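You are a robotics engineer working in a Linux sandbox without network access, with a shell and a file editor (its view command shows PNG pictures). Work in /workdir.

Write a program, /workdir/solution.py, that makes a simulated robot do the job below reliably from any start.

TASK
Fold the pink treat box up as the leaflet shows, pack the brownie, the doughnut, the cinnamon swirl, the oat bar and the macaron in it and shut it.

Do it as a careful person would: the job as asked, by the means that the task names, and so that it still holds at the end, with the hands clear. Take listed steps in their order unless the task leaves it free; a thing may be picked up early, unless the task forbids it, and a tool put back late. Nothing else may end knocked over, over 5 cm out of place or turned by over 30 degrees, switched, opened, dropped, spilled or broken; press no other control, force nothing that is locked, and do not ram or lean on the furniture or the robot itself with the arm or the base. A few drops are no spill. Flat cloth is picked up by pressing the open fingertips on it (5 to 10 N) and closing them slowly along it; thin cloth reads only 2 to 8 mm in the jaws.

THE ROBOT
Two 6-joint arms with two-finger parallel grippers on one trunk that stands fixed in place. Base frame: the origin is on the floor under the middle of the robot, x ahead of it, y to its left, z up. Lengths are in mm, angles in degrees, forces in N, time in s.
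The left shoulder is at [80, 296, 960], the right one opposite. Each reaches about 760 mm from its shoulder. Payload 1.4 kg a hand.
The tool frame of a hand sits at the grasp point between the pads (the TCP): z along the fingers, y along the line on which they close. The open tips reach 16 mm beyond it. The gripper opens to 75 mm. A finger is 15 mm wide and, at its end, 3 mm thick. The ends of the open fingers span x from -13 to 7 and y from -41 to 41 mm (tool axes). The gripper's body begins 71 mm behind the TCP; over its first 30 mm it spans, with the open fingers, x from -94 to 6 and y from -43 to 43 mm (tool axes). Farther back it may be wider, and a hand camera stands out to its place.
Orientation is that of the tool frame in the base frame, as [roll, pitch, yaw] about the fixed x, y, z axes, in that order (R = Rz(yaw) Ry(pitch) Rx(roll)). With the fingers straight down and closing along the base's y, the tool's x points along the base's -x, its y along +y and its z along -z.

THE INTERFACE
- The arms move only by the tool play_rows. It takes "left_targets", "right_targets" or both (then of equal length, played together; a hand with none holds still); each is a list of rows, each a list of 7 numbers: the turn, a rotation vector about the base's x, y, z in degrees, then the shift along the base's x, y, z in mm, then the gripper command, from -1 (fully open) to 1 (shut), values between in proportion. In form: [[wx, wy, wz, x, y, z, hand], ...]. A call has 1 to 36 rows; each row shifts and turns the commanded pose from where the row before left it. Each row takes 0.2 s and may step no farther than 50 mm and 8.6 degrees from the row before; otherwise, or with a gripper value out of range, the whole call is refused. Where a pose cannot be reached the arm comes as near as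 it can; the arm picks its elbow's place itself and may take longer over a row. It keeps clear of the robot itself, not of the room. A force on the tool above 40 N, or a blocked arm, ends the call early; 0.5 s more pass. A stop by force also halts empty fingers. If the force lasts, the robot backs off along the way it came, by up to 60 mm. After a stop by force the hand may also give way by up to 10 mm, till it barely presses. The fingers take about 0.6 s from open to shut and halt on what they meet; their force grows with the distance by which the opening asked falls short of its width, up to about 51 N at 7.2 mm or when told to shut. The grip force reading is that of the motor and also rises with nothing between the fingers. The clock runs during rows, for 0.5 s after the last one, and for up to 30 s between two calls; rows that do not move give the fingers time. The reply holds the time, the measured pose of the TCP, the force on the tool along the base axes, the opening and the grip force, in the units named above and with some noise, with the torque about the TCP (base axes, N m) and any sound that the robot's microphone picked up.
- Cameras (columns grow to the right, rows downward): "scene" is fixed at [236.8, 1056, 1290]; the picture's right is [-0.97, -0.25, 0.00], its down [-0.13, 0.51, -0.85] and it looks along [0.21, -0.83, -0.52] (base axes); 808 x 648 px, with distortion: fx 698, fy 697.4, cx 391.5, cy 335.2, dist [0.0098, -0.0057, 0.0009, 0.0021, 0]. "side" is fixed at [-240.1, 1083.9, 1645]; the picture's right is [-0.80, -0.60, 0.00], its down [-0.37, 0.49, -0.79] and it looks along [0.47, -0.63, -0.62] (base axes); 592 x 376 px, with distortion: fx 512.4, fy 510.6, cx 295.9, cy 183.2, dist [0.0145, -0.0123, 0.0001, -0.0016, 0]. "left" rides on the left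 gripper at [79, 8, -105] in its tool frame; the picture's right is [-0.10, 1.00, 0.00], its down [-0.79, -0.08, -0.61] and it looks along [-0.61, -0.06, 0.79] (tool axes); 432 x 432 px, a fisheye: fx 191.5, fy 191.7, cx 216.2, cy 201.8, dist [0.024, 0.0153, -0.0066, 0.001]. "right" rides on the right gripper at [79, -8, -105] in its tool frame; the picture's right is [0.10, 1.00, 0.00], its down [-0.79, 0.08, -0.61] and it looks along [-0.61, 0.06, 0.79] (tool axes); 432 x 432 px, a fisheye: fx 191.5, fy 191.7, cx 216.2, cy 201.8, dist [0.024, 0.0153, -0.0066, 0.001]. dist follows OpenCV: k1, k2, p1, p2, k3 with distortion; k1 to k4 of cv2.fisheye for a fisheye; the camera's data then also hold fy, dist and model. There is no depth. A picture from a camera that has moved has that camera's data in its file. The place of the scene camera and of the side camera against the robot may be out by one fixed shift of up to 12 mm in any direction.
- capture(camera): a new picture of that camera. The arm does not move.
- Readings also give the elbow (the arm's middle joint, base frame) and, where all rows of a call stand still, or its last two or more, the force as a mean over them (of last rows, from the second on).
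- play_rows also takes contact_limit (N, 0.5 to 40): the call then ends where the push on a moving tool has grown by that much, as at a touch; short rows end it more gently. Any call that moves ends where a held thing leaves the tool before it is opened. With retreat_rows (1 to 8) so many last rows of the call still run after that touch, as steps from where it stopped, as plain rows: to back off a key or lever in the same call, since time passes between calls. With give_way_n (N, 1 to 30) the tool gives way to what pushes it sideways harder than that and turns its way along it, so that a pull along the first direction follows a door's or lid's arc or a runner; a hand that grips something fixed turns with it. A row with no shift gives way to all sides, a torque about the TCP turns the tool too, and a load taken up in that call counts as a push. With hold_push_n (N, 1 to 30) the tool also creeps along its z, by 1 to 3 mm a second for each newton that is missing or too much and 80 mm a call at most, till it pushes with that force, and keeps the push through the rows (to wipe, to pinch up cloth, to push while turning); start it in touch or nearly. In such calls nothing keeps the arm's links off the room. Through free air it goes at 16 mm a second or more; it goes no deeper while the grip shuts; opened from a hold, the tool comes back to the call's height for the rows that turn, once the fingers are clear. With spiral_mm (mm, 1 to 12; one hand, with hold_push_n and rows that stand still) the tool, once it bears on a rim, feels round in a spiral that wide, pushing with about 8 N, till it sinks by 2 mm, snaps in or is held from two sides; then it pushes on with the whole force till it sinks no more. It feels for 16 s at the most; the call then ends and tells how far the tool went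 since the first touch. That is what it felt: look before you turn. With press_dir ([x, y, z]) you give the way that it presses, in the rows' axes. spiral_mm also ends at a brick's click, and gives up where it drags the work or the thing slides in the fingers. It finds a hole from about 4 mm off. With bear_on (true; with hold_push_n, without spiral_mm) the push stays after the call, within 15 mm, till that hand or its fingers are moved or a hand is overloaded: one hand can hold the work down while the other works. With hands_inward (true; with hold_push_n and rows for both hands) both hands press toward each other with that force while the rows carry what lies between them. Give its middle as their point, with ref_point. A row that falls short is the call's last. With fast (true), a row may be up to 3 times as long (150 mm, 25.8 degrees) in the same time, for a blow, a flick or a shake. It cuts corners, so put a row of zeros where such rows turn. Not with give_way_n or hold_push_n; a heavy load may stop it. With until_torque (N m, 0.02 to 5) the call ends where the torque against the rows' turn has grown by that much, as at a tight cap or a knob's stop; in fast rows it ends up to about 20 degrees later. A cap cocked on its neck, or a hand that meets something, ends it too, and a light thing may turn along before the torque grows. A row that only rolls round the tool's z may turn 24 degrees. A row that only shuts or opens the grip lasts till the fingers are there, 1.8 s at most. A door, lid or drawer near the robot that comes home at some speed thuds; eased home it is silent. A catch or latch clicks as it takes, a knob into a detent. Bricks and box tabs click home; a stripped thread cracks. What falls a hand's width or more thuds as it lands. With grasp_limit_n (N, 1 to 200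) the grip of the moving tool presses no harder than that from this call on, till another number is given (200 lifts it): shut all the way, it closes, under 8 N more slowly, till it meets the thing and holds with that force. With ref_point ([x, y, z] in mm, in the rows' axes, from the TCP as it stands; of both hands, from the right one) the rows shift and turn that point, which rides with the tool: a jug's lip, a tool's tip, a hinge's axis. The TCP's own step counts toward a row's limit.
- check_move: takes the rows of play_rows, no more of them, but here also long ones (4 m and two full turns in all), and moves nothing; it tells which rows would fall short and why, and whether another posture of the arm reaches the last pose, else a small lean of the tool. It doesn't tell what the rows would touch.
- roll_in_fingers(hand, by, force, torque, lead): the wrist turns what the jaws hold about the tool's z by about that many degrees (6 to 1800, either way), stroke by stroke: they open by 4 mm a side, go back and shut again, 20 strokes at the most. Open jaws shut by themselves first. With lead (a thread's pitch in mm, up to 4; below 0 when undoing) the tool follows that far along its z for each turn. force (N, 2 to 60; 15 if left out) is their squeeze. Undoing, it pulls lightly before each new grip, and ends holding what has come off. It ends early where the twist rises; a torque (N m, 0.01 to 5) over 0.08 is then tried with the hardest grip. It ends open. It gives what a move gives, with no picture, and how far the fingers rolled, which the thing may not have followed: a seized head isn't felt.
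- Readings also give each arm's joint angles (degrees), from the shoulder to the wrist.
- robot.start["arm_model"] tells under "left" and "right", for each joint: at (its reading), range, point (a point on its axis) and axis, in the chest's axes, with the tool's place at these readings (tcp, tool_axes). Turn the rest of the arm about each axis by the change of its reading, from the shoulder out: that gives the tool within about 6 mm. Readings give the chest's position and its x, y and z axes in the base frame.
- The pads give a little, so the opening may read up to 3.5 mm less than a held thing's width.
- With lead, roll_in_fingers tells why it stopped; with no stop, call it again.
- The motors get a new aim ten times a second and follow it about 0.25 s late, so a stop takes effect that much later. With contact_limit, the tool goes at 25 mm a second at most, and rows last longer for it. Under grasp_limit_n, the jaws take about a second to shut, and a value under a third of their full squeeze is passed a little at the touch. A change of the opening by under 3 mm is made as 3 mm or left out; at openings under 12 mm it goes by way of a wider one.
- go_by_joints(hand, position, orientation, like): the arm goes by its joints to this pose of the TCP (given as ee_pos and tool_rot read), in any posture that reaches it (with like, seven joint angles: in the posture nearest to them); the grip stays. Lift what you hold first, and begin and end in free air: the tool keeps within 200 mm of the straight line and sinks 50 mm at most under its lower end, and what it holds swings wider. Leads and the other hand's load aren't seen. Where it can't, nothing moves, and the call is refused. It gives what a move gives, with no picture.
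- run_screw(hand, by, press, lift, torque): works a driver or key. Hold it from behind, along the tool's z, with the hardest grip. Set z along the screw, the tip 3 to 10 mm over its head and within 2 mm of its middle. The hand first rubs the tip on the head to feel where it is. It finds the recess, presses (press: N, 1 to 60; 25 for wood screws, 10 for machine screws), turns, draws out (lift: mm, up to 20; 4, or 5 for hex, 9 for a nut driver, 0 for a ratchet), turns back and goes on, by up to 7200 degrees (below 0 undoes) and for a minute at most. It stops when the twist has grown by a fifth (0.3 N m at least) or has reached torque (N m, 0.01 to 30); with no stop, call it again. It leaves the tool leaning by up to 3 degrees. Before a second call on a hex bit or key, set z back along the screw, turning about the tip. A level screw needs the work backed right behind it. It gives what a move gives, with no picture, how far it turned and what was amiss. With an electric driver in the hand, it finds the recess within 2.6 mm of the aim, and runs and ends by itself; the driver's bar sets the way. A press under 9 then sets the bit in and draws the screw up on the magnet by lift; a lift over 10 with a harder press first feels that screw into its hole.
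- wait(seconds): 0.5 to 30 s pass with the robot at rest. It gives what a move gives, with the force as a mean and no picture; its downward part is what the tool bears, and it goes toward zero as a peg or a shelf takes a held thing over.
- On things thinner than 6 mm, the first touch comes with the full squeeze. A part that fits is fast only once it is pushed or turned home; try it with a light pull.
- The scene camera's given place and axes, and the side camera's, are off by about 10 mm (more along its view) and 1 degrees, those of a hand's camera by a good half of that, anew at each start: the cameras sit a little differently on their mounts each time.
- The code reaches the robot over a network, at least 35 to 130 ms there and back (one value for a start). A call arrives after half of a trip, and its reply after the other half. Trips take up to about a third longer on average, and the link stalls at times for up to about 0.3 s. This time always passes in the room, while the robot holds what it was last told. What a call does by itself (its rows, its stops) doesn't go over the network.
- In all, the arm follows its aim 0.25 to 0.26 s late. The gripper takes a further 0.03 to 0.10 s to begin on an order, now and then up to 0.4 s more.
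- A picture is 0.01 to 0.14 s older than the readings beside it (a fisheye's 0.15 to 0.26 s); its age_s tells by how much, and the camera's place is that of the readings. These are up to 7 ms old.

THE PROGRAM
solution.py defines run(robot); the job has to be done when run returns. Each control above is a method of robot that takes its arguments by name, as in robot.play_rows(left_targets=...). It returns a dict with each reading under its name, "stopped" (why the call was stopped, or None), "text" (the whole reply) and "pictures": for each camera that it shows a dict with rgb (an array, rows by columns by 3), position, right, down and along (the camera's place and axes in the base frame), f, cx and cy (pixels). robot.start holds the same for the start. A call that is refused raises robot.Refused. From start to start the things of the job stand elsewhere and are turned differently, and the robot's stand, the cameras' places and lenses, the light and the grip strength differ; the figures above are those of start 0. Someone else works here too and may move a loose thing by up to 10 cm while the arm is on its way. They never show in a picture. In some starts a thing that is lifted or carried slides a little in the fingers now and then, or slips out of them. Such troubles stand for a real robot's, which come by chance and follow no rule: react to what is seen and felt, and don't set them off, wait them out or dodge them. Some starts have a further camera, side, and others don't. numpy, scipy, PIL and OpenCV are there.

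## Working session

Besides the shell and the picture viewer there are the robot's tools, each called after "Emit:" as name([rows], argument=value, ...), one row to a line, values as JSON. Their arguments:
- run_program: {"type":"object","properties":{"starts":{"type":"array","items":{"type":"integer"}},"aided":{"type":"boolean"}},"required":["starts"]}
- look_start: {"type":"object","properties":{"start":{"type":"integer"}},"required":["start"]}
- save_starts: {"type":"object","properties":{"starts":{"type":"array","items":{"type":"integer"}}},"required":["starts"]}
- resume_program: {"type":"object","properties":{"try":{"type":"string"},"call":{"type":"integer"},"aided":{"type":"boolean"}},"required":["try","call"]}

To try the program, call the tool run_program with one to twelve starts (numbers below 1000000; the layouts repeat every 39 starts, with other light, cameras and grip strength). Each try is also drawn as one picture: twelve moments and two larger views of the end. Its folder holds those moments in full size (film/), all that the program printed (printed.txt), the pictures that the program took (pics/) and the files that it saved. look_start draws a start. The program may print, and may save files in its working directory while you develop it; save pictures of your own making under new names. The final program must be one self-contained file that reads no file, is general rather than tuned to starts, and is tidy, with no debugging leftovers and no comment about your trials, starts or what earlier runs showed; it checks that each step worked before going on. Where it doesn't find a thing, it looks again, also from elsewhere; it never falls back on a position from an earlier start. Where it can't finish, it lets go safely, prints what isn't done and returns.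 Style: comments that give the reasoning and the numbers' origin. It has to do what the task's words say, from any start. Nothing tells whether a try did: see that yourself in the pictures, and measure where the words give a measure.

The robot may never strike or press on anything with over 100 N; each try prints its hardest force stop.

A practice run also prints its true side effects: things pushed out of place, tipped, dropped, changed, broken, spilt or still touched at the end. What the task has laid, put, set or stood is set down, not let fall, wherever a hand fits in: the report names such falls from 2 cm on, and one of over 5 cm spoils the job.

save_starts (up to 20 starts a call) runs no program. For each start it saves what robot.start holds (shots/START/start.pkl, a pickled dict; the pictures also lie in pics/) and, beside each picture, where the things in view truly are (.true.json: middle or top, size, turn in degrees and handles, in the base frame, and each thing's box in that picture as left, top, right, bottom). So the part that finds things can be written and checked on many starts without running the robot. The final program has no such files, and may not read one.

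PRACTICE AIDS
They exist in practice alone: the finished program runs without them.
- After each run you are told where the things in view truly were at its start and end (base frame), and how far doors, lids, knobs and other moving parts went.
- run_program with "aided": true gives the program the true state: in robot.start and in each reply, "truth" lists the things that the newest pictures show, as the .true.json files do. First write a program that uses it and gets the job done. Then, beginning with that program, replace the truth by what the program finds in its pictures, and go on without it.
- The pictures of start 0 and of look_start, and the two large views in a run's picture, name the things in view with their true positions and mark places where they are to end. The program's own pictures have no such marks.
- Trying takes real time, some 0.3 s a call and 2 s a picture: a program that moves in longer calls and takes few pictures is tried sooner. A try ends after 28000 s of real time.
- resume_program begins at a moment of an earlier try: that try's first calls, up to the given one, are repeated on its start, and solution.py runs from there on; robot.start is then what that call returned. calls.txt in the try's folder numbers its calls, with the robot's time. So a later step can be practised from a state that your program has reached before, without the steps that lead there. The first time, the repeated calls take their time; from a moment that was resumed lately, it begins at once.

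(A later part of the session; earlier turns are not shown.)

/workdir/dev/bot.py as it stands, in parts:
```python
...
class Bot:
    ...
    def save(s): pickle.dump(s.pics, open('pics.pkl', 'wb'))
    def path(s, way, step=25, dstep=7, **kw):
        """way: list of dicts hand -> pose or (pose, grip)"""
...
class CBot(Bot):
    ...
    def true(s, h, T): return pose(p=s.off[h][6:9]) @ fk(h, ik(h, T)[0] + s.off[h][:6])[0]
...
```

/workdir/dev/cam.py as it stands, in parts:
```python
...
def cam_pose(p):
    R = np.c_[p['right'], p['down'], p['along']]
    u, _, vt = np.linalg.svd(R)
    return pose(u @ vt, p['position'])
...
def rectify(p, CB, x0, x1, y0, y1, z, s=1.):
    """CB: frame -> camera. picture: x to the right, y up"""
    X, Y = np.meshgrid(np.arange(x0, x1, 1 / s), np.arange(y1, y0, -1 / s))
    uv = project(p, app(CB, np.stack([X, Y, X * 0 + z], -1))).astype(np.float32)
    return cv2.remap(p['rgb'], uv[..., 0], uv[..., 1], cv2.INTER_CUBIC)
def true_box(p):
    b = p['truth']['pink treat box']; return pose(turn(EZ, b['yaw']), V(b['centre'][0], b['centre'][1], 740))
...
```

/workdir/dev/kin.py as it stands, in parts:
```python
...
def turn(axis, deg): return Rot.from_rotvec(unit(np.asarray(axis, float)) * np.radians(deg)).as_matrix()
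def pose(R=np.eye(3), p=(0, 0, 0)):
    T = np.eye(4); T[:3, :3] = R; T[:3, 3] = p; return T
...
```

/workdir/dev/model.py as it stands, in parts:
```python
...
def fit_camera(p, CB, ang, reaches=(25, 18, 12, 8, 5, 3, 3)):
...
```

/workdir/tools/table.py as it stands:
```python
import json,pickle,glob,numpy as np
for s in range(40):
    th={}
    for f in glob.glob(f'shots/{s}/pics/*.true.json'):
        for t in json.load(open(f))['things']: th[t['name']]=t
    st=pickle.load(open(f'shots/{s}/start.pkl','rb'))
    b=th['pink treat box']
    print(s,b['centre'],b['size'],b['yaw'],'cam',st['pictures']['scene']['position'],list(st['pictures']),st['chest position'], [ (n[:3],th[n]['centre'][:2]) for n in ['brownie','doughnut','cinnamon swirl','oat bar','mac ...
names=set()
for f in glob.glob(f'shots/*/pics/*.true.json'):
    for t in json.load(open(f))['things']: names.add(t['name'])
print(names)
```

```bash
cd /workdir && cat dev/cam.py dev/model.py && cat tools/last.sh tools/fitguard.py && cat /tmp/b.py
```

```text
from kin import *
import cv2
def cam_pose(p):
    R = np.c_[p['right'], p['down'], p['along']]
    u, _, vt = np.linalg.svd(R)
    return pose(u @ vt, p['position'])
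def project(p, P):
    """camera-frame points -> pixels"""
    P = np.asarray(P, float); x, y, z = P[..., 0], P[..., 1], P[..., 2]; k = p['dist']
    if p['model'] == 'fisheye':
        r = np.hypot(x, y) + 1e-9; t = np.arctan2(r, z); t2 = t * t
        s = t * (1 + t2 * (k[0] + t2 * (k[1] + t2 * (k[2] + t2 * k[3])))) / r
        a, b = x * s, y * s
    else:
        z = np.maximum(z, 1); x, y = x / z, y / z; r2 = np.minimum(x * x + y * y, 2)
        s = 1 + r2 * (k[0] + r2 * (k[1] + r2 * k[4]))
        a = x * s + 2 * k[2] * x * y + k[3] * (r2 + 2 * x * x); b = y * s + k[2] * (r2 + 2 * y * y) + 2 * k[3] * x * y
    return np.stack([p['cx'] + p['f'] * a, p['cy'] + p['fy'] * b], -1)
def rays(p, uv):
    uv = np.asarray(uv, float).reshape(-1, 1, 2); K = np.array([[p['f'], 0, p['cx']], [0, p['fy'], p['cy']], [0, 0, 1]])
    n = (cv2.fisheye.undistortPoints if p['model'] == 'fisheye' else cv2.undistortPoints)(uv, K, np.asarray(p['dist'], float))[:, 0]
    d = np.c_[n, np.ones(len(n))]; return d / np.linalg.norm(d, axis=1, keepdims=True)
def rectify(p, CB, x0, x1, y0, y1, z, s=1.):
    """CB: frame -> camera. picture: x to the right, y up"""
    X, Y = np.meshgrid(np.arange(x0, x1, 1 / s), np.arange(y1, y0, -1 / s))
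    uv = project(p, app(CB, np.stack([X, Y, X * 0 + z], -1))).astype(np.float32)
    return cv2.remap(p['rgb'], uv[..., 0], uv[..., 1], cv2.INTER_CUBIC)
def true_box(p):
    b = p['truth']['pink treat box']; return pose(turn(EZ, b['yaw']), V(b['centre'][0], b['centre'][1], 740))
def save(f, im): cv2.imwrite(f, np.ascontiguousarray(im[..., ::-1]) if im.ndim == 3 else im)
from cam import *
from scipy.ndimage import map_coordinates, gaussian_filter1d
def mirror(poly): return [(-x, y) for x, y in poly[::-1]]
def flip(poly): return [(x, -y) for x, y in poly[::-1]]
def sym(half): return half + mirror(half)
SIDE = [(96.5, -75.7), (150, -75.7), (150, 75.7), (96.5, 75.7)]
EAR = [(99.5, 75.7), (148.5, 75.7), (148.5, 117.5), (139, 136), (99.5, 136)]
WING = [(92, 138), (103.5, 141), (114.6, 150.5), (125.8, 166.5), (137, 189), (137, 256.5), (92, 272.3)]
# name: parent, hinge point, hinge axis, outline (ccw)
PANELS = {
 'B': (None, None, None, sym([(96.5, -79), (96.5, 79)])),
 'RS': ('B', (96.5, 0), -EY, SIDE), 'LS': ('B', (-96.5, 0), EY, mirror(SIDE)),
 'RBE': ('RS', (0, 75.7), EX, EAR), 'LBE': ('LS', (0, 75.7), EX, mirror(EAR)),
 'RFE': ('RS', (0, -75.7), -EX, flip(EAR)), 'LFE': ('LS', (0, -75.7), -EX, flip(mirror(EAR))),
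 'FW': ('B', (0, -79), -EX, sym([(98, -132.3), (98, -79)])),
 'WT': ('FW', (0, -132.3), -EX, sym([(93, -139), (93, -132.3)])),
 'IW': ('WT', (0, -139), -EX, sym([(36, -190.5), (38, -193), (68, -193), (70, -190.5), (90.5, -190.5), (93, -139)])),
 'BW': ('B', (0, 79), EX, sym([(96.5, 79), (96.5, 132.2)])),
 'LID': ('BW', (0, 132.2), EX, sym([(92, 132.2), (92, 280)])),
 'RW': ('LID', (92, 0), -EY, WING), 'LW': ('LID', (-92, 0), EY, mirror(WING)),
 'FL': ('LID', (0, 280), EX, sym([(87, 280), (75, 324)])),
}
SLOT = [(35, -74.5), (35, -70.3), (71, -70.3), (71, -74.5)]
def frames(ang):
    F = {'B': np.eye(4)}
    for n, (par, h, ax, _) in PANELS.items():
        if par:
            R = turn(ax, ang.get(n, 0)); c = V(*h, 1.5)
            F[n] = F[par] @ pose(R, c - R @ c)
    return F
def samples(step=4.):
    out = {}
    for n, (_, _, _, poly) in PANELS.items():
        P, N = [], []
        for pl in [poly] + ([SLOT, mirror(SLOT)] if n == 'B' else []):
            pl = np.array(pl, float)
            for a, b in zip(pl, np.roll(pl, -1, 0)):
                L = np.linalg.norm(b - a); k = int(round(L / step))
                for t in (np.arange(k) + .5) / max(k, 1):
                    P.append(a + t * (b - a)); N.append(V(b[1] - a[1], a[0] - b[0]) / L)
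        out[n] = (np.c_[P, np.full(len(P), 1.5)], np.c_[N, np.zeros(len(P))])
    return out
SAMPLES = samples()
def inside(poly, x, y, grow=0):
    pl = np.array(poly, float); pl = pl[np.sort(cv2.convexHull(pl.astype(np.float32), returnPoints=False)[:, 0])]
    e = np.roll(pl, -1, 0) - pl; e /= np.linalg.norm(e, axis=1, keepdims=True)
    return ((x[:, None] - pl[:, 0]) * e[:, 1] - (y[:, None] - pl[:, 1]) * e[:, 0] < grow).all(1)
def hits(F, eye, P, own):
    """distance from the eye, along the rays to P, of the first other panel"""
    best = np.full(len(P), np.inf); D = P - eye; D /= np.linalg.norm(D, axis=1, keepdims=True)
    for i, n in enumerate(PANELS):
        Ti = inv(F[n]); e = app(Ti, eye); d = D @ Ti[:3, :3].T
        t = ((3 if e[2] > 1.5 else 0) - e[2]) / np.where(np.abs(d[:, 2]) < 1e-9, 1e-9, d[:, 2])
        ok = (t > 0) & (own != i) & inside(PANELS[n][3], e[0] + t * d[:, 0], e[1] + t * d[:, 1])
        best = np.where(ok, np.minimum(best, t), best)
    return best
def visible_edges(ang, eye):
    """own panel index, point and outward normal in flat coordinates, and whether card lies behind"""
    F = frames(ang); own, P, N, W, Wn = [], [], [], [], []
    for i, n in enumerate(PANELS):
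        p, nr = SAMPLES[n]; e = app(inv(F[n]), eye)
        p = p + V(0, 0, 1.5 if e[2] > 1.5 else -1.5)
        ok = np.abs(e[2] - 1.5) > .12 * np.linalg.norm(p - e, axis=1)
        p, nr = p[ok], nr[ok]
        own.append(np.full(len(p), i)); P.append(p); N.append(nr); W.append(app(F[n], p)); Wn.append(nr @ F[n][:3, :3].T)
    own, P, N, W, Wn = map(np.concatenate, (own, P, N, W, Wn))
    dist = np.linalg.norm(W - eye, axis=1)
    seen = hits(F, eye, W - 1.5 * Wn, own) > dist - 2
    behind = hits(F, eye, W + 1.2 * Wn, own) - dist
    return own[seen], P[seen], N[seen], behind[seen]
def place(ang, own, P):
    F = frames(ang); M = np.array([F[n] for n in PANELS])[own]
    return np.einsum('nij,nj->ni', M[:, :3, :3], P) + M[:, :3, 3]
def pinkness(p):
    if 'pink' not in p:
        im = cv2.GaussianBlur(p['rgb'].astype(np.float32), (0, 0), .7) + 2
        u, v, l = np.log(im[..., 0] / im[..., 1]), np.log(im[..., 2] / im[..., 1]), im[..., 0]
        m = (u > .25) & (u < .65) & (np.abs(v) < .18) & (l > 90)
        u0, v0, l0 = (np.median(a[m]) for a in (u, v, l)) if m.sum() > 50 else (.42, 0, 160)
        sg = lambda x: 1 / (1 + np.exp(np.clip(-x, -30, 30)))
        p['pink'] = (sg((u - u0 + .2) / .04) * sg((u0 + .38 - u) / .06) * sg((v - v0 + .2) / .04) * sg((np.log(l / l0) + .85) / .1)).astype(np.float32)
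        p['soft'] = im / l0
    return p['pink']
def sample(im, uv): return cv2.remap(im, uv[..., 0].astype(np.float32), uv[..., 1].astype(np.float32), cv2.INTER_LINEAR)
def usable(p):
    if 'ok' not in p:
        h, w = p['rgb'].shape[:2]; m = np.zeros((h, w), np.float32); m[4:-4, 4:-4] = 1
        if p['model'] == 'fisheye':
            y, x = np.mgrid[:h, :w]; m[np.hypot(x - p['cx'], y - p['cy']) > 217] = 0
            g = p['r'][p['cam'] + '_finger_gap'] / 2; CT = inv(cam_pose(p)) @ p['meas'][p['cam']]
            k = np.zeros((h, w), np.uint8)
            for s in (-1, 1):
                pts = [(7, s * g, 16), (7, s * (g + 4), 16), (7, s * g, -60), (7, s * (g + 24), -50), (7, s * (g + 24), -70),(-90,s*g,-70)]
                cv2.fillConvexPoly(k, cv2.convexHull(project(p, app(CT, pts)).astype(np.int32)), 1)
            k[290:, 120:340] = 1
            m[cv2.dilate(k, np.ones((19, 19))) > 0] = 0
        p['ok'] = m
    return p['ok']
def match(p, CB, ang, reach):
    own, P, N, behind = visible_edges(ang, inv(CB)[:3, 3])
    k = np.isinf(behind); own, P, N = own[k], P[k], N[k]
    f = lambda Q: project(p, app(CB, place(ang, own, Q)))
    uv = f(P); t = f(P + np.cross(EZ, N) * .5) - uv; n = np.c_[t[:, 1], -t[:, 0]]
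    n *= (np.sign(((f(P + N * .5) - uv) * n).sum(1)) / (np.linalg.norm(n, axis=1) + 1e-9))[:, None]
    k = (sample(usable(p), uv[None])[0] > .99) & (app(CB, place(ang, own, P))[:, 2] > 5)
    own, P, uv, n = own[k], P[k], uv[k], n[k]
    if len(P) == 0: return own, P, uv, n, np.zeros(0)
    s = np.arange(-reach - 3, reach + 3.01, .5); line = uv[:, None] + s[None, :, None] * n[:, None]
    pk = sample(pinkness(p), line); col = sample(p['soft'], line)
    col = np.concatenate([col * .5, 1.5 * (col[..., :1] - col[..., 1:2])], -1)
    g = np.linalg.norm(col[:, 7:-5] - col[:, 5:-7], axis=2); s = s[6:-6]
    drop = np.clip(np.minimum(pk[:, :-12], pk[:, 2:-10]) - np.minimum(pk[:, 9:-3], pk[:, 11:-1]), 0, 1)
    j = (np.sqrt(g) * drop * np.exp(-.5 * (s / reach) ** 2)).argmax(1); r = np.arange(len(j)); good = drop[r, j]
    for _ in range(3):
        j = np.clip(j, 1, len(s) - 2); j = j + np.stack([g[r, j - 1], g[r, j], g[r, j + 1]]).argmax(0) - 1
    j = np.clip(j, 1, len(s) - 2); a, b, c = g[r, j - 1], g[r, j], g[r, j + 1]
    off = s[j] + .5 * np.clip(.5 * (a - c) / np.minimum(a - 2 * b + c, -1e-6), -1, 1)
    return own, P, uv + off[:, None] * n, n, (good > .3) * 1.
def twist(x): return pose(Rot.from_rotvec(np.radians(x[:3])).as_matrix(), x[3:6])
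def fit_camera(p, CB, ang, reaches=(25, 18, 12, 8, 5, 3, 3)):
    x = np.zeros(6); sig = V(4, 4, 4, 15, 15, 15)
    for reach in reaches:
        own, P, tg, n, w0 = match(p, twist(x) @ CB, ang, reach); W = app(CB, place(ang, own, P))
        res = lambda x: ((project(p, app(twist(x), W)) - tg) * n).sum(1)
        for it in range(5):
            r = res(x); J = np.stack([(res(x + 1e-2 * e) - r) / 1e-2 for e in np.eye(6)], 1)
            sc = max(.5, reach / (2 + it)); w = w0 / (1 + (r / sc) ** 2) ** 2 / sc ** 2
            x = x - np.linalg.solve(J.T @ (J * w[:, None]) + np.diag(sig ** -2.), J.T @ (w * r) + x / sig ** 2)
    r = res(x)
    return twist(x) @ CB, (own, P, tg, n, w0, r)
def draw(p, CB, ang, z=2, m=None):
    im = cv2.resize(p['rgb'], None, fx=z, fy=z, interpolation=cv2.INTER_CUBIC)
    own, P, N, behind = visible_edges(ang, inv(CB)[:3, 3]); W = app(CB, place(ang, own, P))
    for (u, v), b, w in zip(project(p, W), behind, W):
        if w[2] > 0 and abs(u) < 3000 and abs(v) < 3000: cv2.circle(im, (int(((u + .5) * z - .5) * 16), int(((v + .5) * z - .5) * 16)), 14, (0, 0, 255) if np.isinf(b) else (0, 255, 255), -1, cv2.LINE_AA, 4)
    return im
#!/bin/bash
# print log of last run, montage its pictures
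cd /workdir; d=$(ls -d runs/* | tail -1); cat $d/log.txt; tail -5 $d/printed.txt; python3 tools/mont.py out/a.png ${1:-4} ${2:-480} $(ls $d/pics/*${3}*.png | grep -v 000_)
import sys,re,pickle,collections; sys.path.insert(0,'/workdir/dev')
from kin import *
from scipy.optimize import least_squares
D=pickle.load(open('/workdir/runs/011_start21/guard.pkl','rb'))
S=[];cnt=collections.Counter();body=[]
for g,T,u,t in D:
    m=re.findall(r'(left|right) hand would fall short: [^(]*\(row (\d+): ([^;]*); short by ([\d.]+)',t)
    if not m: k,why=36,'free'
    else:
        h,k,why,sh=min(m,key=lambda a:int(a[1])); k=int(k)
    cnt[why,k>1]+=1
    P={h:pose(p=-s*u*(k-1-(.5 if m else 0)))@T[h] for h,s in (('left',1),('right',-1))}
    if k>1 and why in('free','the arm would meet the other arm'): S.append((g,P,why=='free'))
    if 'body' in why: body.append((h,k,P[h]))
print(cnt)
for h,k,T in body[:12]: q=ik(h,T)[0]; print(h,k,q,np.array(fk(h,q)[1][2:]).ravel(),app(T,(79,0,-105)))
def fr(h,T):
    q=ik(h,T)[0]; s,el,j4,w=fk(h,q)[1]; n=V(-np.sin(np.radians(q[0])),np.cos(np.radians(q[0])),0)
    d=unit(w-j4); f=unit(j4-el); m=np.diag([1,1 if h=='left' else -1,1,1])
    return [T@m,pose(np.c_[np.cross(n,d),n,d],w)@m,pose(np.c_[np.cross(n,f),n,f],j4)@m]
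F={h:np.array([fr(h,s[1][h]) for s in S]) for h in MOUNT}; G=np.array([(1-s[0])/2*37.5 for s in S]); free=np.array([s[2] for s in S])
# frame, x,y,z,r, finger sign
sp=[(0,0,3,0,18,1),(0,0,-3,0,18,-1),(0,-10,10,-45,28,1),(0,-10,-10,-45,28,-1),(0,-70,10,-55,25,1),(0,-70,-10,-55,25,-1),(0,-44,0,-85,62,0),(0,-44,0,-130,45,0),(0,-44,0,-170,50,0),(0,88,8,-115,32,0),(0,35,4,-115,20,0),(1,-55,0,0,45,0),(1,-35,0,-45,40,0),(2,0,0,0,50,0),(2,0,0,-60,38,0),(2,0,0,-120,38,0)]
sp=np.array(sp,float); x0=sp[:,1:5].ravel(); fi=sp[:,0].astype(int)
def dist(x):
    x=x.reshape(-1,4); p=x[None,:,:3]+G[:,None,None]*sp[None,:,5:6]*EY
    W={h:np.einsum('nkij,nkj->nki',F[h][:,fi,:3,:3],p)+F[h][:,fi,:3,3] for h in F}
    return (np.linalg.norm(W['left'][:,:,None]-W['right'][:,None],axis=3)-x[:,3,None]-x[:,3]).reshape(len(G),-1)
def res(x):
    d=dist(x).min(1); return np.r_[np.where(free,np.minimum(d,0),d)/3,(x-x0)/12]
r=least_squares(res,x0,loss='soft_l1',max_nfev=40); d=dist(r.x)
use=np.bincount(np.r_[np.divmod(d[~free].argmin(1),len(sp))],minlength=len(sp))
print(np.c_[fi,r.x.reshape(-1,4),use]); print(np.percentile(d.min(1)[~free],[0,1,10,50,90,99,100]),np.percentile(d.min(1)[free],[0,1,10,50]))
import sys; sys.path.insert(0,'/workdir/dev')
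from model import *
import pickle,time
from scipy.optimize import least_squares
P=pickle.load(open('/workdir/runs/004_start21/pics.pkl','rb'))
def grav(h,q):
    def U(q):
        T,(s,el,j4,w)=fk(h,q)
        return 9.81e-3*(1.3*(s+el)[2]/2+.9*(el+j4)[2]/2+.45*j4[2]+.35*w[2]+.6*(w+60*T[:3,2])[2])
    return np.array([-(U(q+.01*e)-U(q))/np.radians(.01) for e in np.eye(6)])
for h in MOUNT:
    D=[]
    for p in P:
        if p['cam']!=h: continue
        B=true_box(p); CB,m=fit_camera(p,inv(cam_pose(p))@B,{})
        q=ik(h,p['meas'][h])[0]
        D.append((q,B@inv(CB),inv(p['meas'][h])@cam_pose(p),grav(h,q)))
    print(np.array([d[3] for d in D]).round(2).tolist())
    for sag in (0,1):
        def res(x):
            o=[]
            for q,C,M,g in D:
                Cp=twist(x[18:24])@fk(h,q+x[:6]+sag*x[12:18]*g)[0]@pose(p=x[9:12])@M@twist(np.r_[x[6:9],0,0,0])
                o+=[*(rotvec(C[:3,:3]@Cp[:3,:3].T)/.3),*(C[:3,3]-Cp[:3,3])]
            return np.r_[o,x[:6]/3,x[6:9]/.5,x[9:12]/5,x[12:18]/1,x[18:21]/V(.01,.01,.001),x[21:]/V(8,8,8)]
        r=least_squares(res,np.zeros(24)); np.set_printoptions(precision=2)
        print(h,sag,r.x); e=r.fun[:-24].reshape(-1,6)*V(.3,.3,.3,1,1,1); print(e if sag else '', np.sqrt((e**2).mean(0)))
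```

View /workdir/start0/pics/000_scene.png

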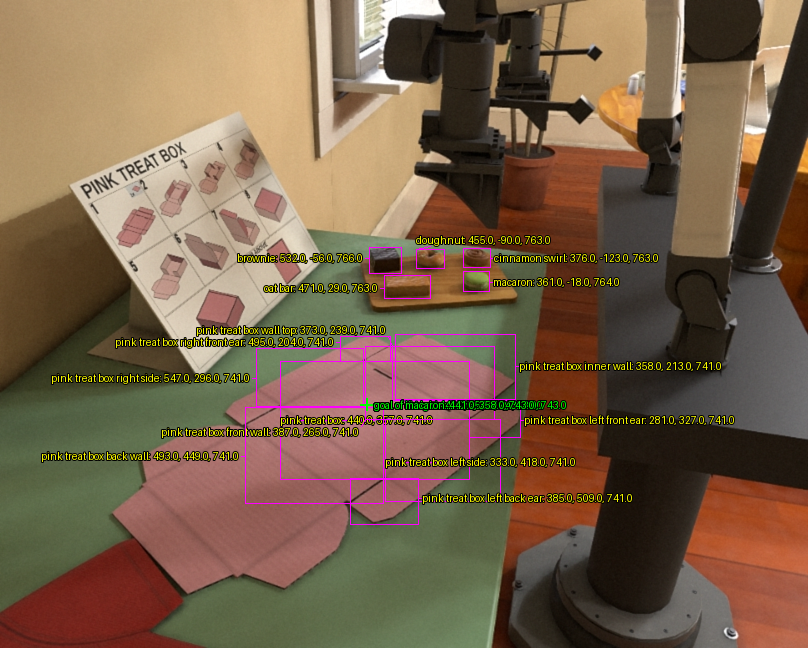

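```bash
cd /workdir && python3 tools/table.py && sed -i 's/F\[h\]\[:,fi,:3,:3\]/F[h][:,fi][...,:3,:3]/; s/F\[h\]\[:,fi,:3,3\]/F[h][:,fi][...,:3,3]/' tools/fitguard.py && time python3 tools/fitguard.py; cat shots/0/pics/000_scene.true.json | head -c 5000; ls out
```

```text
0 [440.0, 357.0, 741.0] [193.0, 158.0, 3.0] -30.0 cam [ 236.8 1056.  1290. ] ['scene', 'right', 'left', 'side'] [0.0, 0.1, 960.1] [('bro', [532.0, -56.0]), ('dou', [455.0, -90.0]), ('cin', [376.0, -123.0]), ('oat', [471.0, 29.0]), ('mac', [361.0, -18.0])] 16
1 [395.0, 230.0, 741.0] [193.0, 158.0, 3.0] -2.0 cam [ -30.3 1237.4 1293.8] ['scene', 'right', 'left', 'side'] [0.1, -0.0, 960.0] [('bro', [275.0, -77.0]), ('dou', [359.0, -76.0]), ('cin', [445.0, -76.0]), ('oat', [299.0, -180.0]), ('mac', [419.0, -179.0])] 16
2 [512.0, 190.0, 741.0] [193.0, 158.0, 3.0] 34.0 cam [ 328.2  972.4 1202. ] ['scene', 'right', 'left', 'side'] [-0.2, 0.0, 960.1] [('bro', [436.0, -80.0]), ('dou', [521.0, -79.0]), ('cin', [606.0, -77.0]), ('oat', [461.0, -183.0]), ('mac', [581.0, -181.0])] 16
3 [379.0, 255.0, 741.0] [193.0, 158.0, 3.0] 37.0 cam [ -43.   965.9 1152.5] ['scene', 'right', 'left', 'side'] [-0.1, 0.1, 960.3] [('bro', [556.0, -131.0]), ('dou', [477.0, -161.0]), ('cin', [397.0, -192.0]), ('oat', [498.0, -43.0]), ('mac', [386.0, -86.0])] 16
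4 [385.0, 275.0, 741.0] [193.0, 158.0, 3.0] 0.0 cam [-108.2 1237.7 1350. ] ['scene', 'right', 'left', 'side'] [-0.1, 0.2, 960.0] [('bro', [514.0, -98.0]), ('dou', [430.0, -85.0]), ('cin', [346.0, -73.0]), ('oat', [506.0, 8.0]), ('mac', [388.0, 25.0])] 16
5 [437.0, 215.0, 741.0] [193.0, 158.0, 3.0] -10.0 cam [ -11.9 1250.4 1309.9] ['scene', 'right', 'left', 'side'] [-0.2, 0.1, 960.1] [('bro', [257.0, -102.0]), ('dou', [342.0, -102.0]), ('cin', [427.0, -101.0]), ('oat', [281.0, -205.0]), ('mac', [401.0, -204.0])] 16
6 [454.0, 242.0, 741.0] [193.0, 158.0, 3.0] 27.0 cam [ 143.7 -606.8 1062.6] ['scene', 'right', 'left', 'side'] [0.0, -0.1, 960.1] [('bro', [376.0, -36.0]), ('dou', [459.0, -25.0]), ('cin', [544.0, -14.0]), ('oat', [412.0, -135.0]), ('mac', [531.0, -119.0])] 16
7 [416.0, 268.0, 741.0] [193.0, 158.0, 3.0] 38.0 cam [-140.2 1267.4 1290.4] ['scene', 'right', 'left', 'side'] [0.1, -0.1, 960.0] [('bro', [547.0, -131.0]), ('dou', [463.0, -143.0]), ('cin', [378.0, -154.0]), ('oat', [510.0, -32.0]), ('mac', [391.0, -48.0])] 16
8 [469.0, 239.0, 741.0] [193.0, 158.0, 3.0] 18.0 cam [ 114.1 -566.2 1101.9] ['scene', 'right', 'left', 'side'] [-0.1, 0.1, 960.0] [('bro', [440.0, -39.0]), ('dou', [521.0, -16.0]), ('cin', [603.0, 7.0]), ('oat', [490.0, -132.0]), ('mac', [605.0, -99.0])] 16
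9 [522.0, 224.0, 741.0] [193.0, 158.0, 3.0] -35.0 cam [-242.8 1083.7 1140.2] ['scene', 'right', 'left', 'side'] [-0.1, 0.1, 960.1] [('bro', [401.0, -80.0]), ('dou', [486.0, -79.0]), ('cin', [571.0, -78.0]), ('oat', [426.0, -183.0]), ('mac', [546.0, -181.0])] 16
10 [435.0, 113.0, 741.0] [193.0, 158.0, 3.0] 4.0 cam [ 121.7  805.3 1197.1] ['scene', 'right', 'left', 'side'] [0.2, 0.0, 960.1] [('bro', [411.0, -189.0]), ('dou', [496.0, -190.0]), ('cin', [581.0, -192.0]), ('oat', [432.0, -292.0]), ('mac', [552.0, -295.0])] 16
11 [429.0, 221.0, 741.0] [193.0, 158.0, 3.0] -16.0 cam [ 398.5 -665.6 1111.2] ['scene', 'right', 'left', 'side'] [-0.0, -0.1, 960.1] [('bro', [323.0, -75.0]), ('dou', [408.0, -69.0]), ('cin', [493.0, -62.0]), ('oat', [354.0, -176.0]), ('mac', [474.0, -167.0])] 16
12 [364.0, 143.0, 741.0] [193.0, 158.0, 3.0] 14.0 cam [  57.8 -766.1 1089.9] ['scene', 'right', 'left', 'side'] [0.0, -0.1, 960.0] [('bro', [449.0, -268.0]), ('dou', [364.0, -263.0]), ('cin', [279.0, -258.0]), ('oat', [431.0, -164.0]), ('mac', [312.0, -157.0])] 16
13 [366.0, 211.0, 741.0] [193.0, 158.0, 3.0] -17.0 cam [ 103.5  895.8 1263.5] ['scene', 'right', 'left', 'side'] [-0.1, 0.2, 960.1] [('bro', [250.0, -27.0]), ('dou', [334.0, -36.0]), ('cin', [419.0, -45.0]), ('oat', [262.0, -132.0]), ('mac', [382.0, -145.0])] 16
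14 [338.0, 264.0, 741.0] [193.0, 158.0, 3.0] -8.0 cam [ 628.5 -581.  1104.8] ['scene', 'right', 'left', 'side'] [0.1, -0.0, 960.0] [('bro', [413.0, -172.0]), ('dou', [331.0, -152.0]), ('cin', [248.0, -132.0]), ('oat', [414.0, -66.0]), ('mac', [298.0, -38.0])] 16
15 [401.0, 345.0, 741.0] [193.0, 158.0, 3.0] 36.0 cam [-203.7  939.  1179.4] ['scene', 'right', 'left', 'side'] [-0.1, 0.0, 960.0] [('bro', [370.0, -119.0]), ('dou', [357.0, -35.0]), ('cin', [343.0, 49.0]), ('oat', [468.0, -80.0]), ('mac', [449.0, 39.0])] 16
16 [436.0, 225.0, 741.0] [193.0, 158.0, 3.0] 3.0 cam [ -52.2  843.6 1141.1] ['scene', 'right', 'left', 'side'] [-0.0, 0.0, 960.0] [('bro', [577.0, -244.0]), ('dou', [559.0, -161.0]), ('cin', [541.0, -78.0]), ('oat', [673.0, -199.0]), ('mac', [647.0, -82.0])] 16
17 [428.0, 274.0, 741.0] [193.0, 158.0, 3.0] -22.0 cam [-135.2  769.7 1216.7] ['scene', 'right', 'left', 'side'] [-0.1, 0.0, 959.9] [('bro', [621.0, -5.0]), ('dou', [555.0, -57.0]), ('cin', [487.0, -110.0]), ('oat', [539.0, 62.0]), ('mac', [445.0, -12.0])] 16
18 [505.0, 288.0, 741.0] [193.0, 158.0, 3.0] 33.0 cam [ 302.3  998.4 1330.4] ['scene', 'right', 'left', 'side'] [0.0, -0.1, 960.0] [('bro', [454.0, 19.0]), ('dou', [539.0, 17.0]), ('cin', [624.0, 15.0]), ('oat', [475.0, -85.0]), ('mac', [595.0, -87.0])] 16
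19 [461.0, 262.0, 741.0] [193.0, 158.0, 3.0] 19.0 cam [ -68.3  905.3 1117.5] ['scene', 'right', 'left', 'side'] [-0.1, 0.2, 959.8] [('bro', [427.0, -66.0]), ('dou', [506.0, -36.0]), ('cin', [585.0, -5.0]), ('oat', [486.0, -154.0]), ('mac', [598.0, -110.0])] 16
20 [465.0, 209.0, 741.0] [193.0, 158.0, 3.0] -27.0 cam [ 157.7 -583.4 1129.7] ['scene', 'right', 'left', 'side'] [-0.0, 0.1, 960.1] [('bro', [418.0, -86.0]), ('dou', [502.0, -76.0]), ('cin', [587.0, -67.0]), ('oat', [453.0, -186.0]), ('mac', [572.0, -172.0])] 16
21 [437.0, 117.0, 741.0] [193.0, 158.0, 3.0] 7.0 cam [ 299.8  881.1 1179.6] ['scene', 'right', 'left', 'side'] [-0.0, 0.1, 960.0] [('bro', [404.0, -128.0]), ('dou', [489.0, -124.0]), ('cin', [574.0, -121.0]), ('oat', [432.0, -230.0]), ('mac', [552.0, -225.0])] 16
22 [447.0, 167.0, 741.0] [193.0, 158.0, 3.0] -4.0 cam [ -50.8  790.5 1051.6] ['scene', 'right', 'left', 'side'] [0.1, 0.0, 960.2] [('bro', [363.0, -135.0]), ('dou', [447.0, -130.0]), ('cin', [532.0, -125.0]), ('oat', [392.0, -237.0]), ('mac', [511.0, -230.0])] 16
23 [324.0, 129.0, 741.0] [193.0, 158.0, 3.0] -12.0 cam [ 532.9  892.1 1080.5] ['scene', 'right', 'left', 'side'] [0.1, 0.0, 960.0] [('bro', [307.0, -136.0]), ('dou', [391.0, -127.0]), ('cin', [476.0, -117.0]), ('oat', [342.0, -236.0]), ('mac', [461.0, -222.0])] 16
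24 [351.0, 296.0, 741.0] [193.0, 158.0, 3.0] 15.0 cam [  86.5 1003.7 1281.6] ['scene', 'right', 'left', 'side'] [0.0, 0.2, 960.0] [('bro', [264.0, -6.0]), ('dou', [348.0, -5.0]), ('cin', [434.0, -4.0]), ('oat', [288.0, -109.0]), ('mac', [408.0, -107.0])] 16
25 [336.0, 146.0, 741.0] [193.0, 158.0, 3.0] 11.0 cam [ 500.8  913.  1162.5] ['scene', 'right', 'left', 'side'] [0.0, -0.1, 960.0] [('bro', [253.0, -134.0]), ('dou', [337.0, -125.0]), ('cin', [422.0, -116.0]), ('oat', [287.0, -234.0]), ('mac', [406.0, -221.0])] 16
26 [437.0, 150.0, 741.0] [193.0, 158.0, 3.0] -21.0 cam [ 211.8  888.8 1110.4] ['scene', 'right', 'left', 'side'] [0.0, -0.0, 960.0] [('bro', [376.0, -141.0]), ('dou', [460.0, -145.0]), ('cin', [546.0, -150.0]), ('oat', [394.0, -245.0]), ('mac', [514.0, -251.0])] 16
27 [365.0, 169.0, 741.0] [193.0, 158.0, 3.0] -7.0 cam [ 160.9  913.8 1239.5] ['scene', 'right', 'left', 'side'] [0.0, 0.1, 960.0] [('bro', [251.0, -78.0]), ('dou', [335.0, -88.0]), ('cin', [420.0, -98.0]), ('oat', [262.0, -183.0]), ('mac', [381.0, -197.0])] 16
28 [431.0, 120.0, 741.0] [193.0, 158.0, 3.0] -28.0 cam [ 190.2  836.  1160.3] ['scene', 'right', 'left', 'side'] [-0.0, 0.1, 960.2] [('bro', [613.0, -231.0]), ('dou', [537.0, -267.0]), ('cin', [460.0, -304.0]), ('oat', [548.0, -148.0]), ('mac', [440.0, -199.0])] 16
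29 [403.0, 165.0, 741.0] [193.0, 158.0, 3.0] 7.0 cam [  19.1  849.1 1161.7] ['scene', 'right', 'left', 'side'] [0.1, -0.0, 959.9] [('bro', [378.0, -80.0]), ('dou', [462.0, -85.0]), ('cin', [547.0, -91.0]), ('oat', [394.0, -184.0]), ('mac', [514.0, -192.0])] 16
30 [471.0, 225.0, 741.0] [193.0, 158.0, 3.0] -14.0 cam [-185.2 1181.4 1155. ] ['scene', 'right', 'left', 'side'] [-0.1, 0.0, 960.0] [('bro', [594.0, -189.0]), ('dou', [510.0, -197.0]), ('cin', [425.0, -204.0]), ('oat', [562.0, -88.0]), ('mac', [442.0, -99.0])] 16
31 [431.0, 155.0, 741.0] [193.0, 158.0, 3.0] 10.0 cam [ 207.5  895.4 1205.3] ['scene', 'right', 'left', 'side'] [0.2, -0.2, 960.0] [('bro', [451.0, -120.0]), ('dou', [535.0, -127.0]), ('cin', [620.0, -135.0]), ('oat', [465.0, -225.0]), ('mac', [584.0, -235.0])] 16
32 [381.0, 223.0, 741.0] [193.0, 158.0, 3.0] -14.0 cam [ -13.5  834.6 1309.9] ['scene', 'right', 'left', 'side'] [-0.2, -0.0, 960.0] [('bro', [373.0, -23.0]), ('dou', [458.0, -25.0]), ('cin', [543.0, -27.0]), ('oat', [394.0, -126.0]), ('mac', [514.0, -129.0])] 16
33 [400.0, 278.0, 741.0] [193.0, 158.0, 3.0] 7.0 cam [  38.   958.4 1238.4] ['scene', 'right', 'left', 'side'] [0.1, -0.3, 960.2] [('bro', [222.0, -67.0]), ('dou', [305.0, -51.0]), ('cin', [389.0, -36.0]), ('oat', [263.0, -164.0]), ('mac', [381.0, -142.0])] 16
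34 [470.0, 197.0, 741.0] [193.0, 158.0, 3.0] -5.0 cam [  62.   878.9 1103.6] ['scene', 'right', 'left', 'side'] [0.1, 0.1, 960.1] [('bro', [410.0, -74.0]), ('dou', [495.0, -67.0]), ('cin', [580.0, -61.0]), ('oat', [441.0, -175.0]), ('mac', [561.0, -166.0])] 16
35 [408.0, 330.0, 741.0] [193.0, 158.0, 3.0] 10.0 cam [ 103.4 1032.7 1246.7] ['scene', 'right', 'left', 'side'] [0.0, -0.0, 960.1] [('bro', [450.0, -68.0]), ('dou', [367.0, -85.0]), ('cin', [283.0, -101.0]), ('oat', [407.0, 29.0]), ('mac', [289.0, 5.0])] 16
36 [472.0, 172.0, 741.0] [193.0, 158.0, 3.0] 12.0 cam [ 258.4  946.1 1114.2] ['scene', 'right', 'left', 'side'] [-0.0, 0.1, 959.9] [('bro', [406.0, -130.0]), ('dou', [491.0, -125.0]), ('cin', [576.0, -121.0]), ('oat', [435.0, -231.0]), ('mac', [554.0, -225.0])] 16
37 [347.0, 326.0, 741.0] [193.0, 158.0, 3.0] -4.0 cam [ 433.  1100.5 1087.6] ['scene', 'right', 'left', 'side'] [-0.1, 0.1, 959.9] [('bro', [295.0, -6.0]), ('dou', [377.0, 12.0]), ('cin', [461.0, 30.0]), ('oat', [339.0, -102.0]), ('mac', [456.0, -76.0])] 16
38 [504.0, 83.0, 741.0] [193.0, 158.0, 3.0] 2.0 cam [  67.5 -699.5 1089.7] ['scene', 'right', 'left', 'side'] [-0.0, -0.1, 960.1] [('bro', [360.0, -181.0]), ('dou', [443.0, -197.0]), ('cin', [527.0, -214.0]), ('oat', [363.0, -287.0]), ('mac', [481.0, -310.0])] 16
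39 [440.0, 357.0, 741.0] [193.0, 158.0, 3.0] -30.0 cam [ 235.7 1107.9 1118. ] ['scene', 'right', 'left', 'side'] [-0.0, 0.1, 959.9] [('bro', [532.0, -56.0]), ('dou', [455.0, -90.0]), ('cin', [376.0, -123.0]), ('oat', [471.0, 29.0]), ('mac', [361.0, -18.0])] 16
{'doughnut', 'pink treat box left lid wing', 'cinnamon swirl', 'pink treat box inner wall', 'oat bar', 'pink treat box inside', 'pink treat box front wall', 'brownie', 'box leaflet', 'pink treat box wall top', 'pink treat box left front ear', 'pink treat box left back ear', 'pink treat box', 'serving board', 'pink treat box right side', 'pink treat box lid', 'pink treat box left side', 'pink treat box right front ear', 'macaron', 'pink treat box back wall'}
Counter({('free', True): 1183, ('the arm would meet the other arm', True): 225, ("the arm would meet the robot's body", False): 191, ('the arm would meet the other arm', False): 1})
right 1 [ 72.6  42.  119.6  30.2 -43.6 -53.3] [158.7  15.7 942.4 154.1   1.1 869.9] [242.6 -96.8 908.2]
left 1 [-33.2 -10.2 169.   -3.  -15.3  79.2] [ 158.6  235.3 1013.3  184.1  218.7  945.8] [252.9 293.7 853.5]
left 1 [-53.9  -8.  157.3  15.8  23.1 -71.4] [ 154.4  170.8 1041.6  165.6  155.4  970.1] [ 91.5 115.7 861.3]
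right 1 [ 75.1  15.8 149.6 -11.4 -37.9  55.8] [114.5 -95.5 991.9 122.8 -64.3 925.3] [ 78.1 -66.8 795.4]
right 1 [ 64.2  10.2 140.8   2.6  11.5 -70.2] [ 163.8  -85.7 1034.9  178.2  -56.   968.7] [ 269.2 -100.1  875.7]
right 1 [ 72.9   9.8 148.5  -6.8 -28.  -29.2] [ 122.3  -98.1 1014.8  132.7  -64.4  949.8] [ 186.7 -166.8  875.7]
left 1 [-71.2   6.9 145.8  25.2  28.6  11.2] [ 130.    94.2 1031.8  130.8   91.7  957.8] [140.2 220.6 911.1]
right 1 [ 37.1   4.9 158.1 -16.6  28.7  12.6] [ 196.8 -196.6 1006.2  229.4 -172.   944.5] [ 135.7 -176.3  844.1]
left 1 [-56.4   1.6 149.3  10.5  18.1 -25.5] [ 169.9  134.5 1039.   183.   114.8  968.9] [111.8 165.2 862.6]
right 1 [ 43.    3.7 156.3 -12.3 -14.5  59.2] [ 189.6 -179.  1013.9  218.5 -152.   951.4] [153.8 -93.4 845.3]
left 1 [-82.5  23.8 144.8  -6.6  42.6  20.9] [ 90.5  68.1 973.2  93.5  45.4 902.8] [153.  158.7 852.6]
right 1 [ 39.7   5.4 156.3  -0.9 -21.5  49.7] [ 197.3 -185.8 1009.   216.  -170.3  939. ] [ 139.8 -149.3  826.6]
[[   0.   -16.9   -7.     1.9    3.5    4. ]
 [   0.    -0.2    3.9    7.6    2.     2. ]
 [   0.    20.1   15.7  -59.9    6.4   10. ]
 [   0.    -9.2  -25.5  -75.9    6.3   20. ]
 [   0.   -69.6   16.9  -72.2    5.3   10. ]
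 [   0.   -95.4  -24.1  -63.9    9.9   31. ]
 [   0.   -45.    -0.7  -85.  -189.8    0. ]
 [   0.   -64.2  -11.1 -129.3    6.6   20. ]
 [   0.   -71.4  -12.4 -174.     3.5   20. ]
 [   0.   101.3  -16.4 -144.1   10.8   34. ]
 [   0.    48.5   -2.  -141.2    5.5   12. ]
 [   1.  -104.8   -2.3   17.1   16.   215. ]
 [   1.   -42.6  -29.9  -26.5    5.5   46. ]
 [   2.    10.8  -39.9   10.2    5.6   13. ]
 [   2.    64.8   -4.7  -17.8    5.3   13. ]
 [   2.    -2.8  -10.9 -131.9   25.9    0. ]]
[-16.9 -13.6  -4.1   3.3  13.3  27.4  29.4] [-17.5  -9.   -0.7   9.3]
{"time_s": 0.0, "things": [{"name": "pink treat box", "centre": [440.0, 357.0, 741.0], "size": [193.0, 158.0, 3.0], "yaw": -30.0, "tilt": 0, "foot_top_z": [740.0, 743.0], "box": [280, 361, 469, 479]}, {"name": "brownie", "centre": [532.0, -56.0, 766.0], "size": [50.0, 50.0, 28.0], "yaw": 117.0, "tilt": 0, "foot_top_z": [752.0, 780.0], "box": [369, 247, 401, 273]}, {"name": "pink treat box inside", "top": [441.0, 358.0, 743.0], "size": [166.0, 121.0], "yaw": -30.0}, {"name": "doughnut", "centre": [455.0, -90.0, 763.0], "size": [52.0, 52.0, 23.0], "yaw": 113.0, "tilt": 3, "foot_top_z": [750.0, 776.0], "box": [416, 249, 444, 268]}, {"name": "cinnamon swirl", "centre": [376.0, -123.0, 763.0], "size": [54.0, 54.0, 22.0], "yaw": 153.0, "tilt": 0, "foot_top_z": [752.0, 774.0], "box": [463, 248, 490, 267]}, {"name": "oat bar", "centre": [471.0, 29.0, 763.0], "size": [75.0, 40.0, 22.0], "yaw": -160.0, "tilt": 0, "foot_top_z": [752.0, 774.0], "box": [384, 275, 430, 298]}, {"name": "macaron", "centre": [361.0, -18.0, 764.0], "size": [43.0, 43.0, 24.0], "yaw": 113.0, "tilt": 0, "foot_top_z": [752.0, 776.0], "box": [463, 271, 489, 291]}, {"name": "pink treat box inner wall", "centre": [358.0, 213.0, 741.0], "handles": [[349.0, 198.0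, 741.0]], "moves": "turns", "axis": [-0.87, 0.5, 0.0], "pivot": [371.0, 236.0, 741.0], "now": -0.0, "shut_open": [90.0, 0.0], "box": [395, 334, 515, 399]}, {"name": "pink treat box wall top", "centre": [373.0, 239.0, 741.0], "moves": "turns", "axis": [-0.87, 0.5, 0.0], "pivot": [374.0, 242.0, 741.0], "now": -0.0, "shut_open": [90.0, 0.0], "box": [392, 346, 494, 400]}, {"name": "pink treat box front wall", "centre": [387.0, 265.0, 741.0], "moves": "turns", "axis": [-0.87, 0.5, 0.0], "pivot": [401.0, 288.0, 741.0], "now": -0.0, "shut_open": [90.0, 0.0], "box": [365, 346, 494, 419]}, {"name": "pink treat box left front ear", "centre": [281.0, 327.0, 741.0], "handles": [[279.0, 302.0, 741.0]], "moves": "turns", "axis": [-0.87, 0.5, 0.0], "pivot": [295.0, 352.0, 741.0], "now": -0.0, "shut_open": [90.0, 0.0], "box": [469, 400, 520, 437]}, {"name": "pink treat box right front ear", "centre": [495.0, 204.0, 741.0], "handles": [[480.0, 187.0, 741.0]], "moves": "turns", "axis": [-0.87, 0.5, 0.0], "pivot": [510.0, 230.0, 741.0], "now": -0.0, "shut_open": [90.0, 0.0], "box": [340, 336, 390, 361]}, {"name": "pink treat box left side", "centre": [333.0, 418.0, 741.0], "moves": "turns", "axis": [0.5, 0.87, 0.0], "pivot": [356.0, 405.0, 741.0], "now": 0.0, "shut_open": [90.0, 0.0], "box": [385, 419, 500, 501]}, {"name": "pink treat box right side", "centre": [547.0, 296.0, 741.0], "moves": "turns", "axis": [-0.5, -0.87, 0.0], "pivot": [524.0, 309.0, 741.0], "now": 0.0, "shut_open": [90.0, 0.0], "box": [256, 348, 363, 406]}, {"name": "pink treat box back wall", "centre": [493.0, 449.0, 741.0], "moves": "turns", "axis": [0.87, -0.5, 0.0], "pivot": [479.0, 425.0, 741.0], "now": -0.0, "shut_open": [90.0, 0.0], "box": [245, 407, 383, 503]}, {"name": "pink treat box left back ear", "centre":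 [385.0, 509.0, 741.0], "handles": [[406.0, 523.0, 741.0]], "moves": "turns", "axis": [0.87, -0.5, 0.0], "pivot": [370.0, 484.0, 741.0], "now": 0.0, "shut_open": [90.0, 0.0], "box": [350, 478, 418, 524]}]}a.png
b.png
l.png
m0.png
m1.png
m2.png
m3.png
real	0m34.939s
user	0m34.484s
sys	0m3.566s
```

View /workdir/out/m0.png

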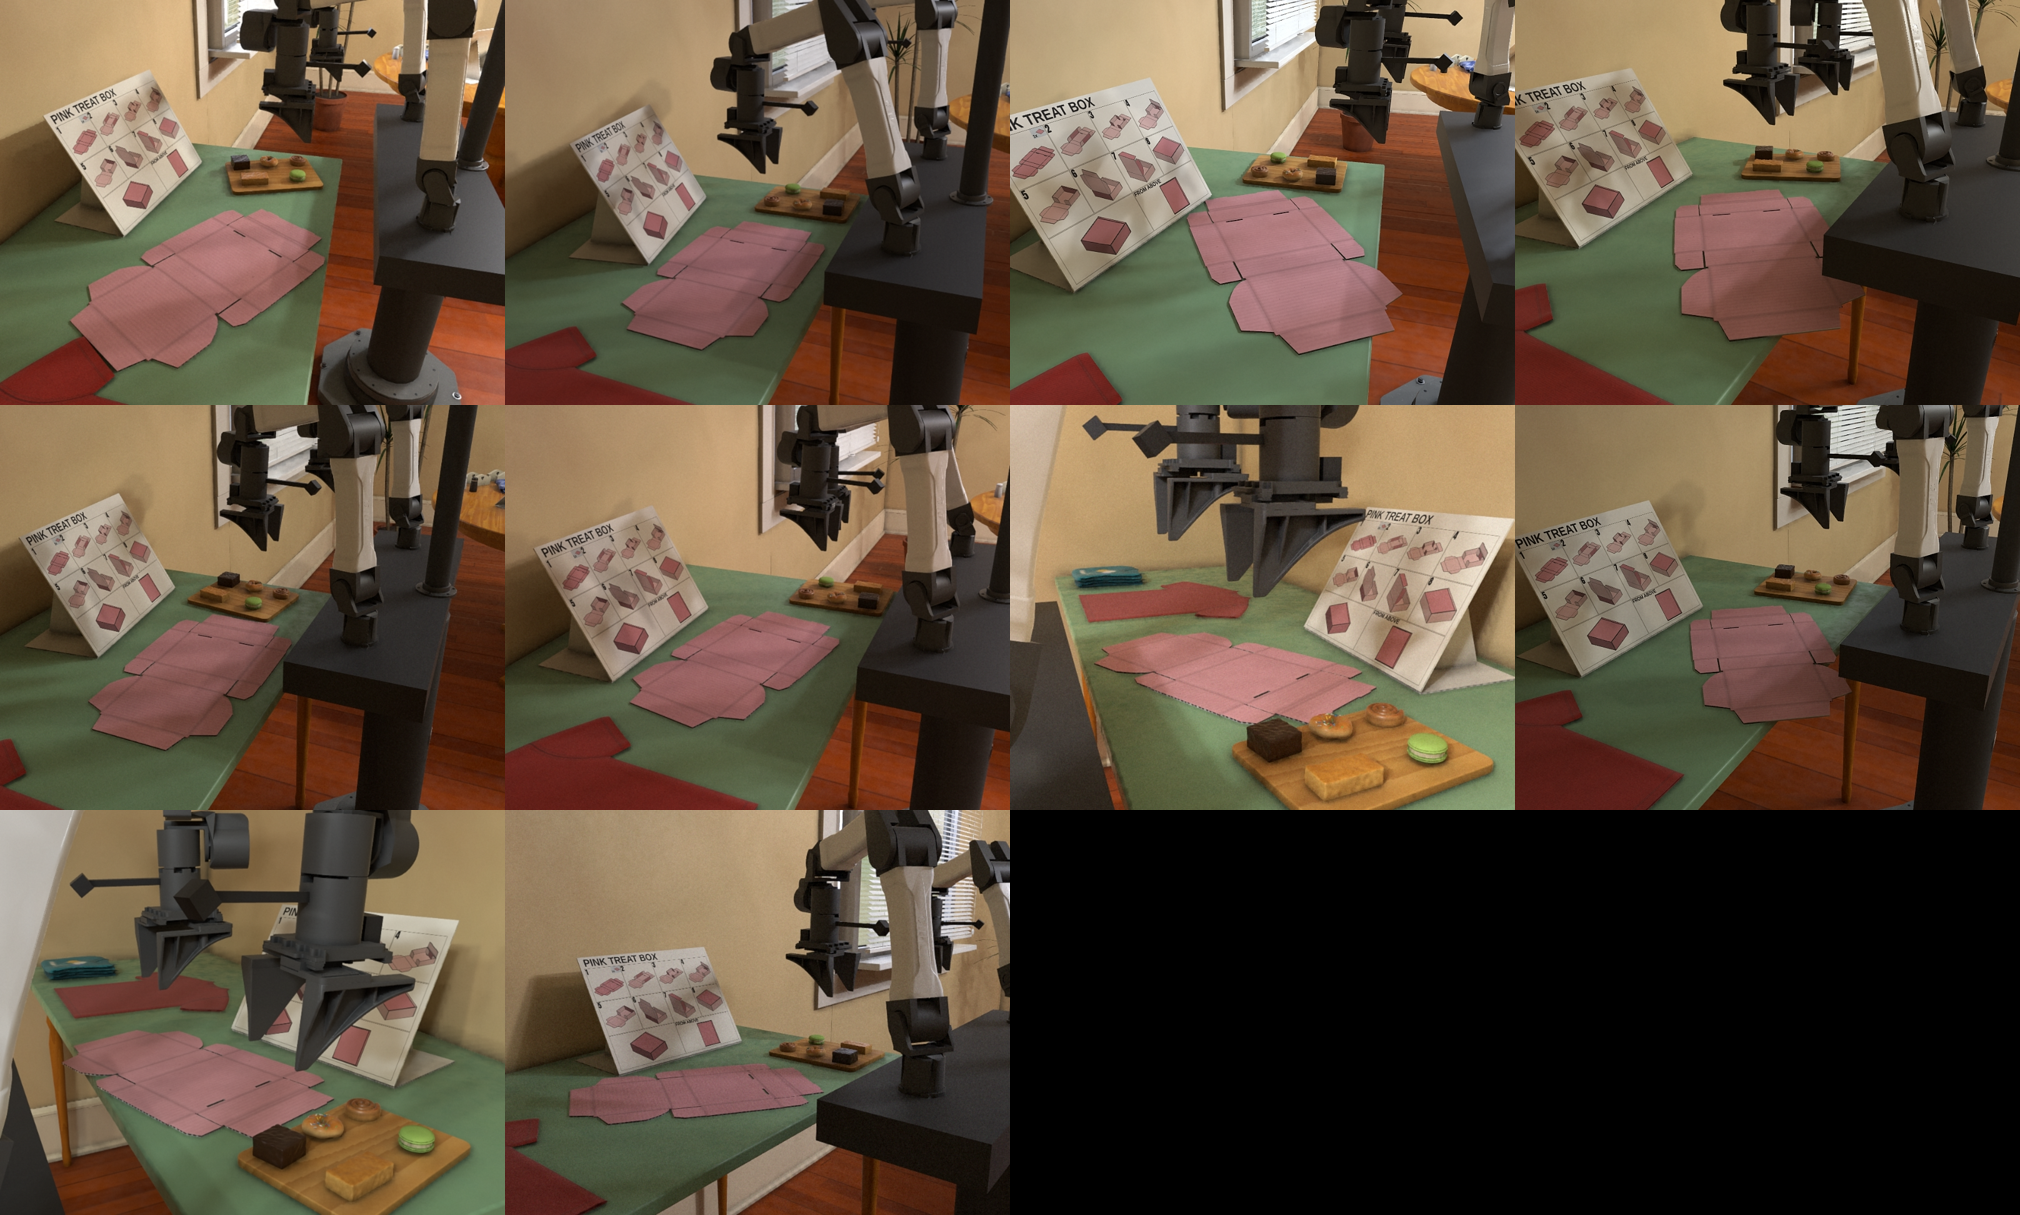

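```bash
cd /workdir && cat > tools/top.py <<'E'
import sys,pickle,json; sys.path.insert(0,'/workdir/dev')
from model import *
ims=[]
for s in map(int,sys.argv[2:]):
    st=pickle.load(open(f'shots/{s}/start.pkl','rb')); p=dict(st['pictures']['scene'])
    t={t['name']:t for f in ('scene','side','left','right') for t in json.load(open(f'shots/{s}/pics/000_{f}.true.json'))['things']}
    p['truth']=t; B=true_box(p); CB,m=fit_camera(p,inv(cam_pose(p))@B,{})
    im=rectify(p,CB@inv(B),0,950,-450,850,740,.3)
    px=lambda x,y:(int(x*.3),int((850-y)*.3))
    for h in MOUNT:
        cv2.circle(im,px(*MOUNT[h][:2]),4,(255,255,0),-1); cv2.circle(im,px(*MOUNT[h][:2]),int(490*.3),(255,255,0),1)
    cv2.circle(im,px(*MOUNT['right'][:2]),int(680*.3),(0,255,255),1)
    for n in ('box leaflet','serving board'):
        if n in t:
            a=t[n]; T=pose(turn(EZ,a['yaw']),a['centre']); c=[app(T,V(i*a['size'][0]/2,j*a['size'][1]/2,0)) for i,j in((1,1),(1,-1),(-1,-1),(-1,1))]
            cv2.polylines(im,[np.array([px(*q[:2]) for q in c])],True,(255,255,255),1)
    cv2.putText(im,str(s),(5,20),0,.6,(255,255,255),2); ims.append(im)
while len(ims)%7: ims.append(ims[0]*0)
save(sys.argv[1],np.vstack([np.hstack(ims[i:i+7]) for i in range(0,len(ims),7)]))
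E
python3 tools/top.py out/t0.png $(seq 0 20); python3 tools/top.py out/t1.png $(seq 21 38)
```

```text
(no output)
```

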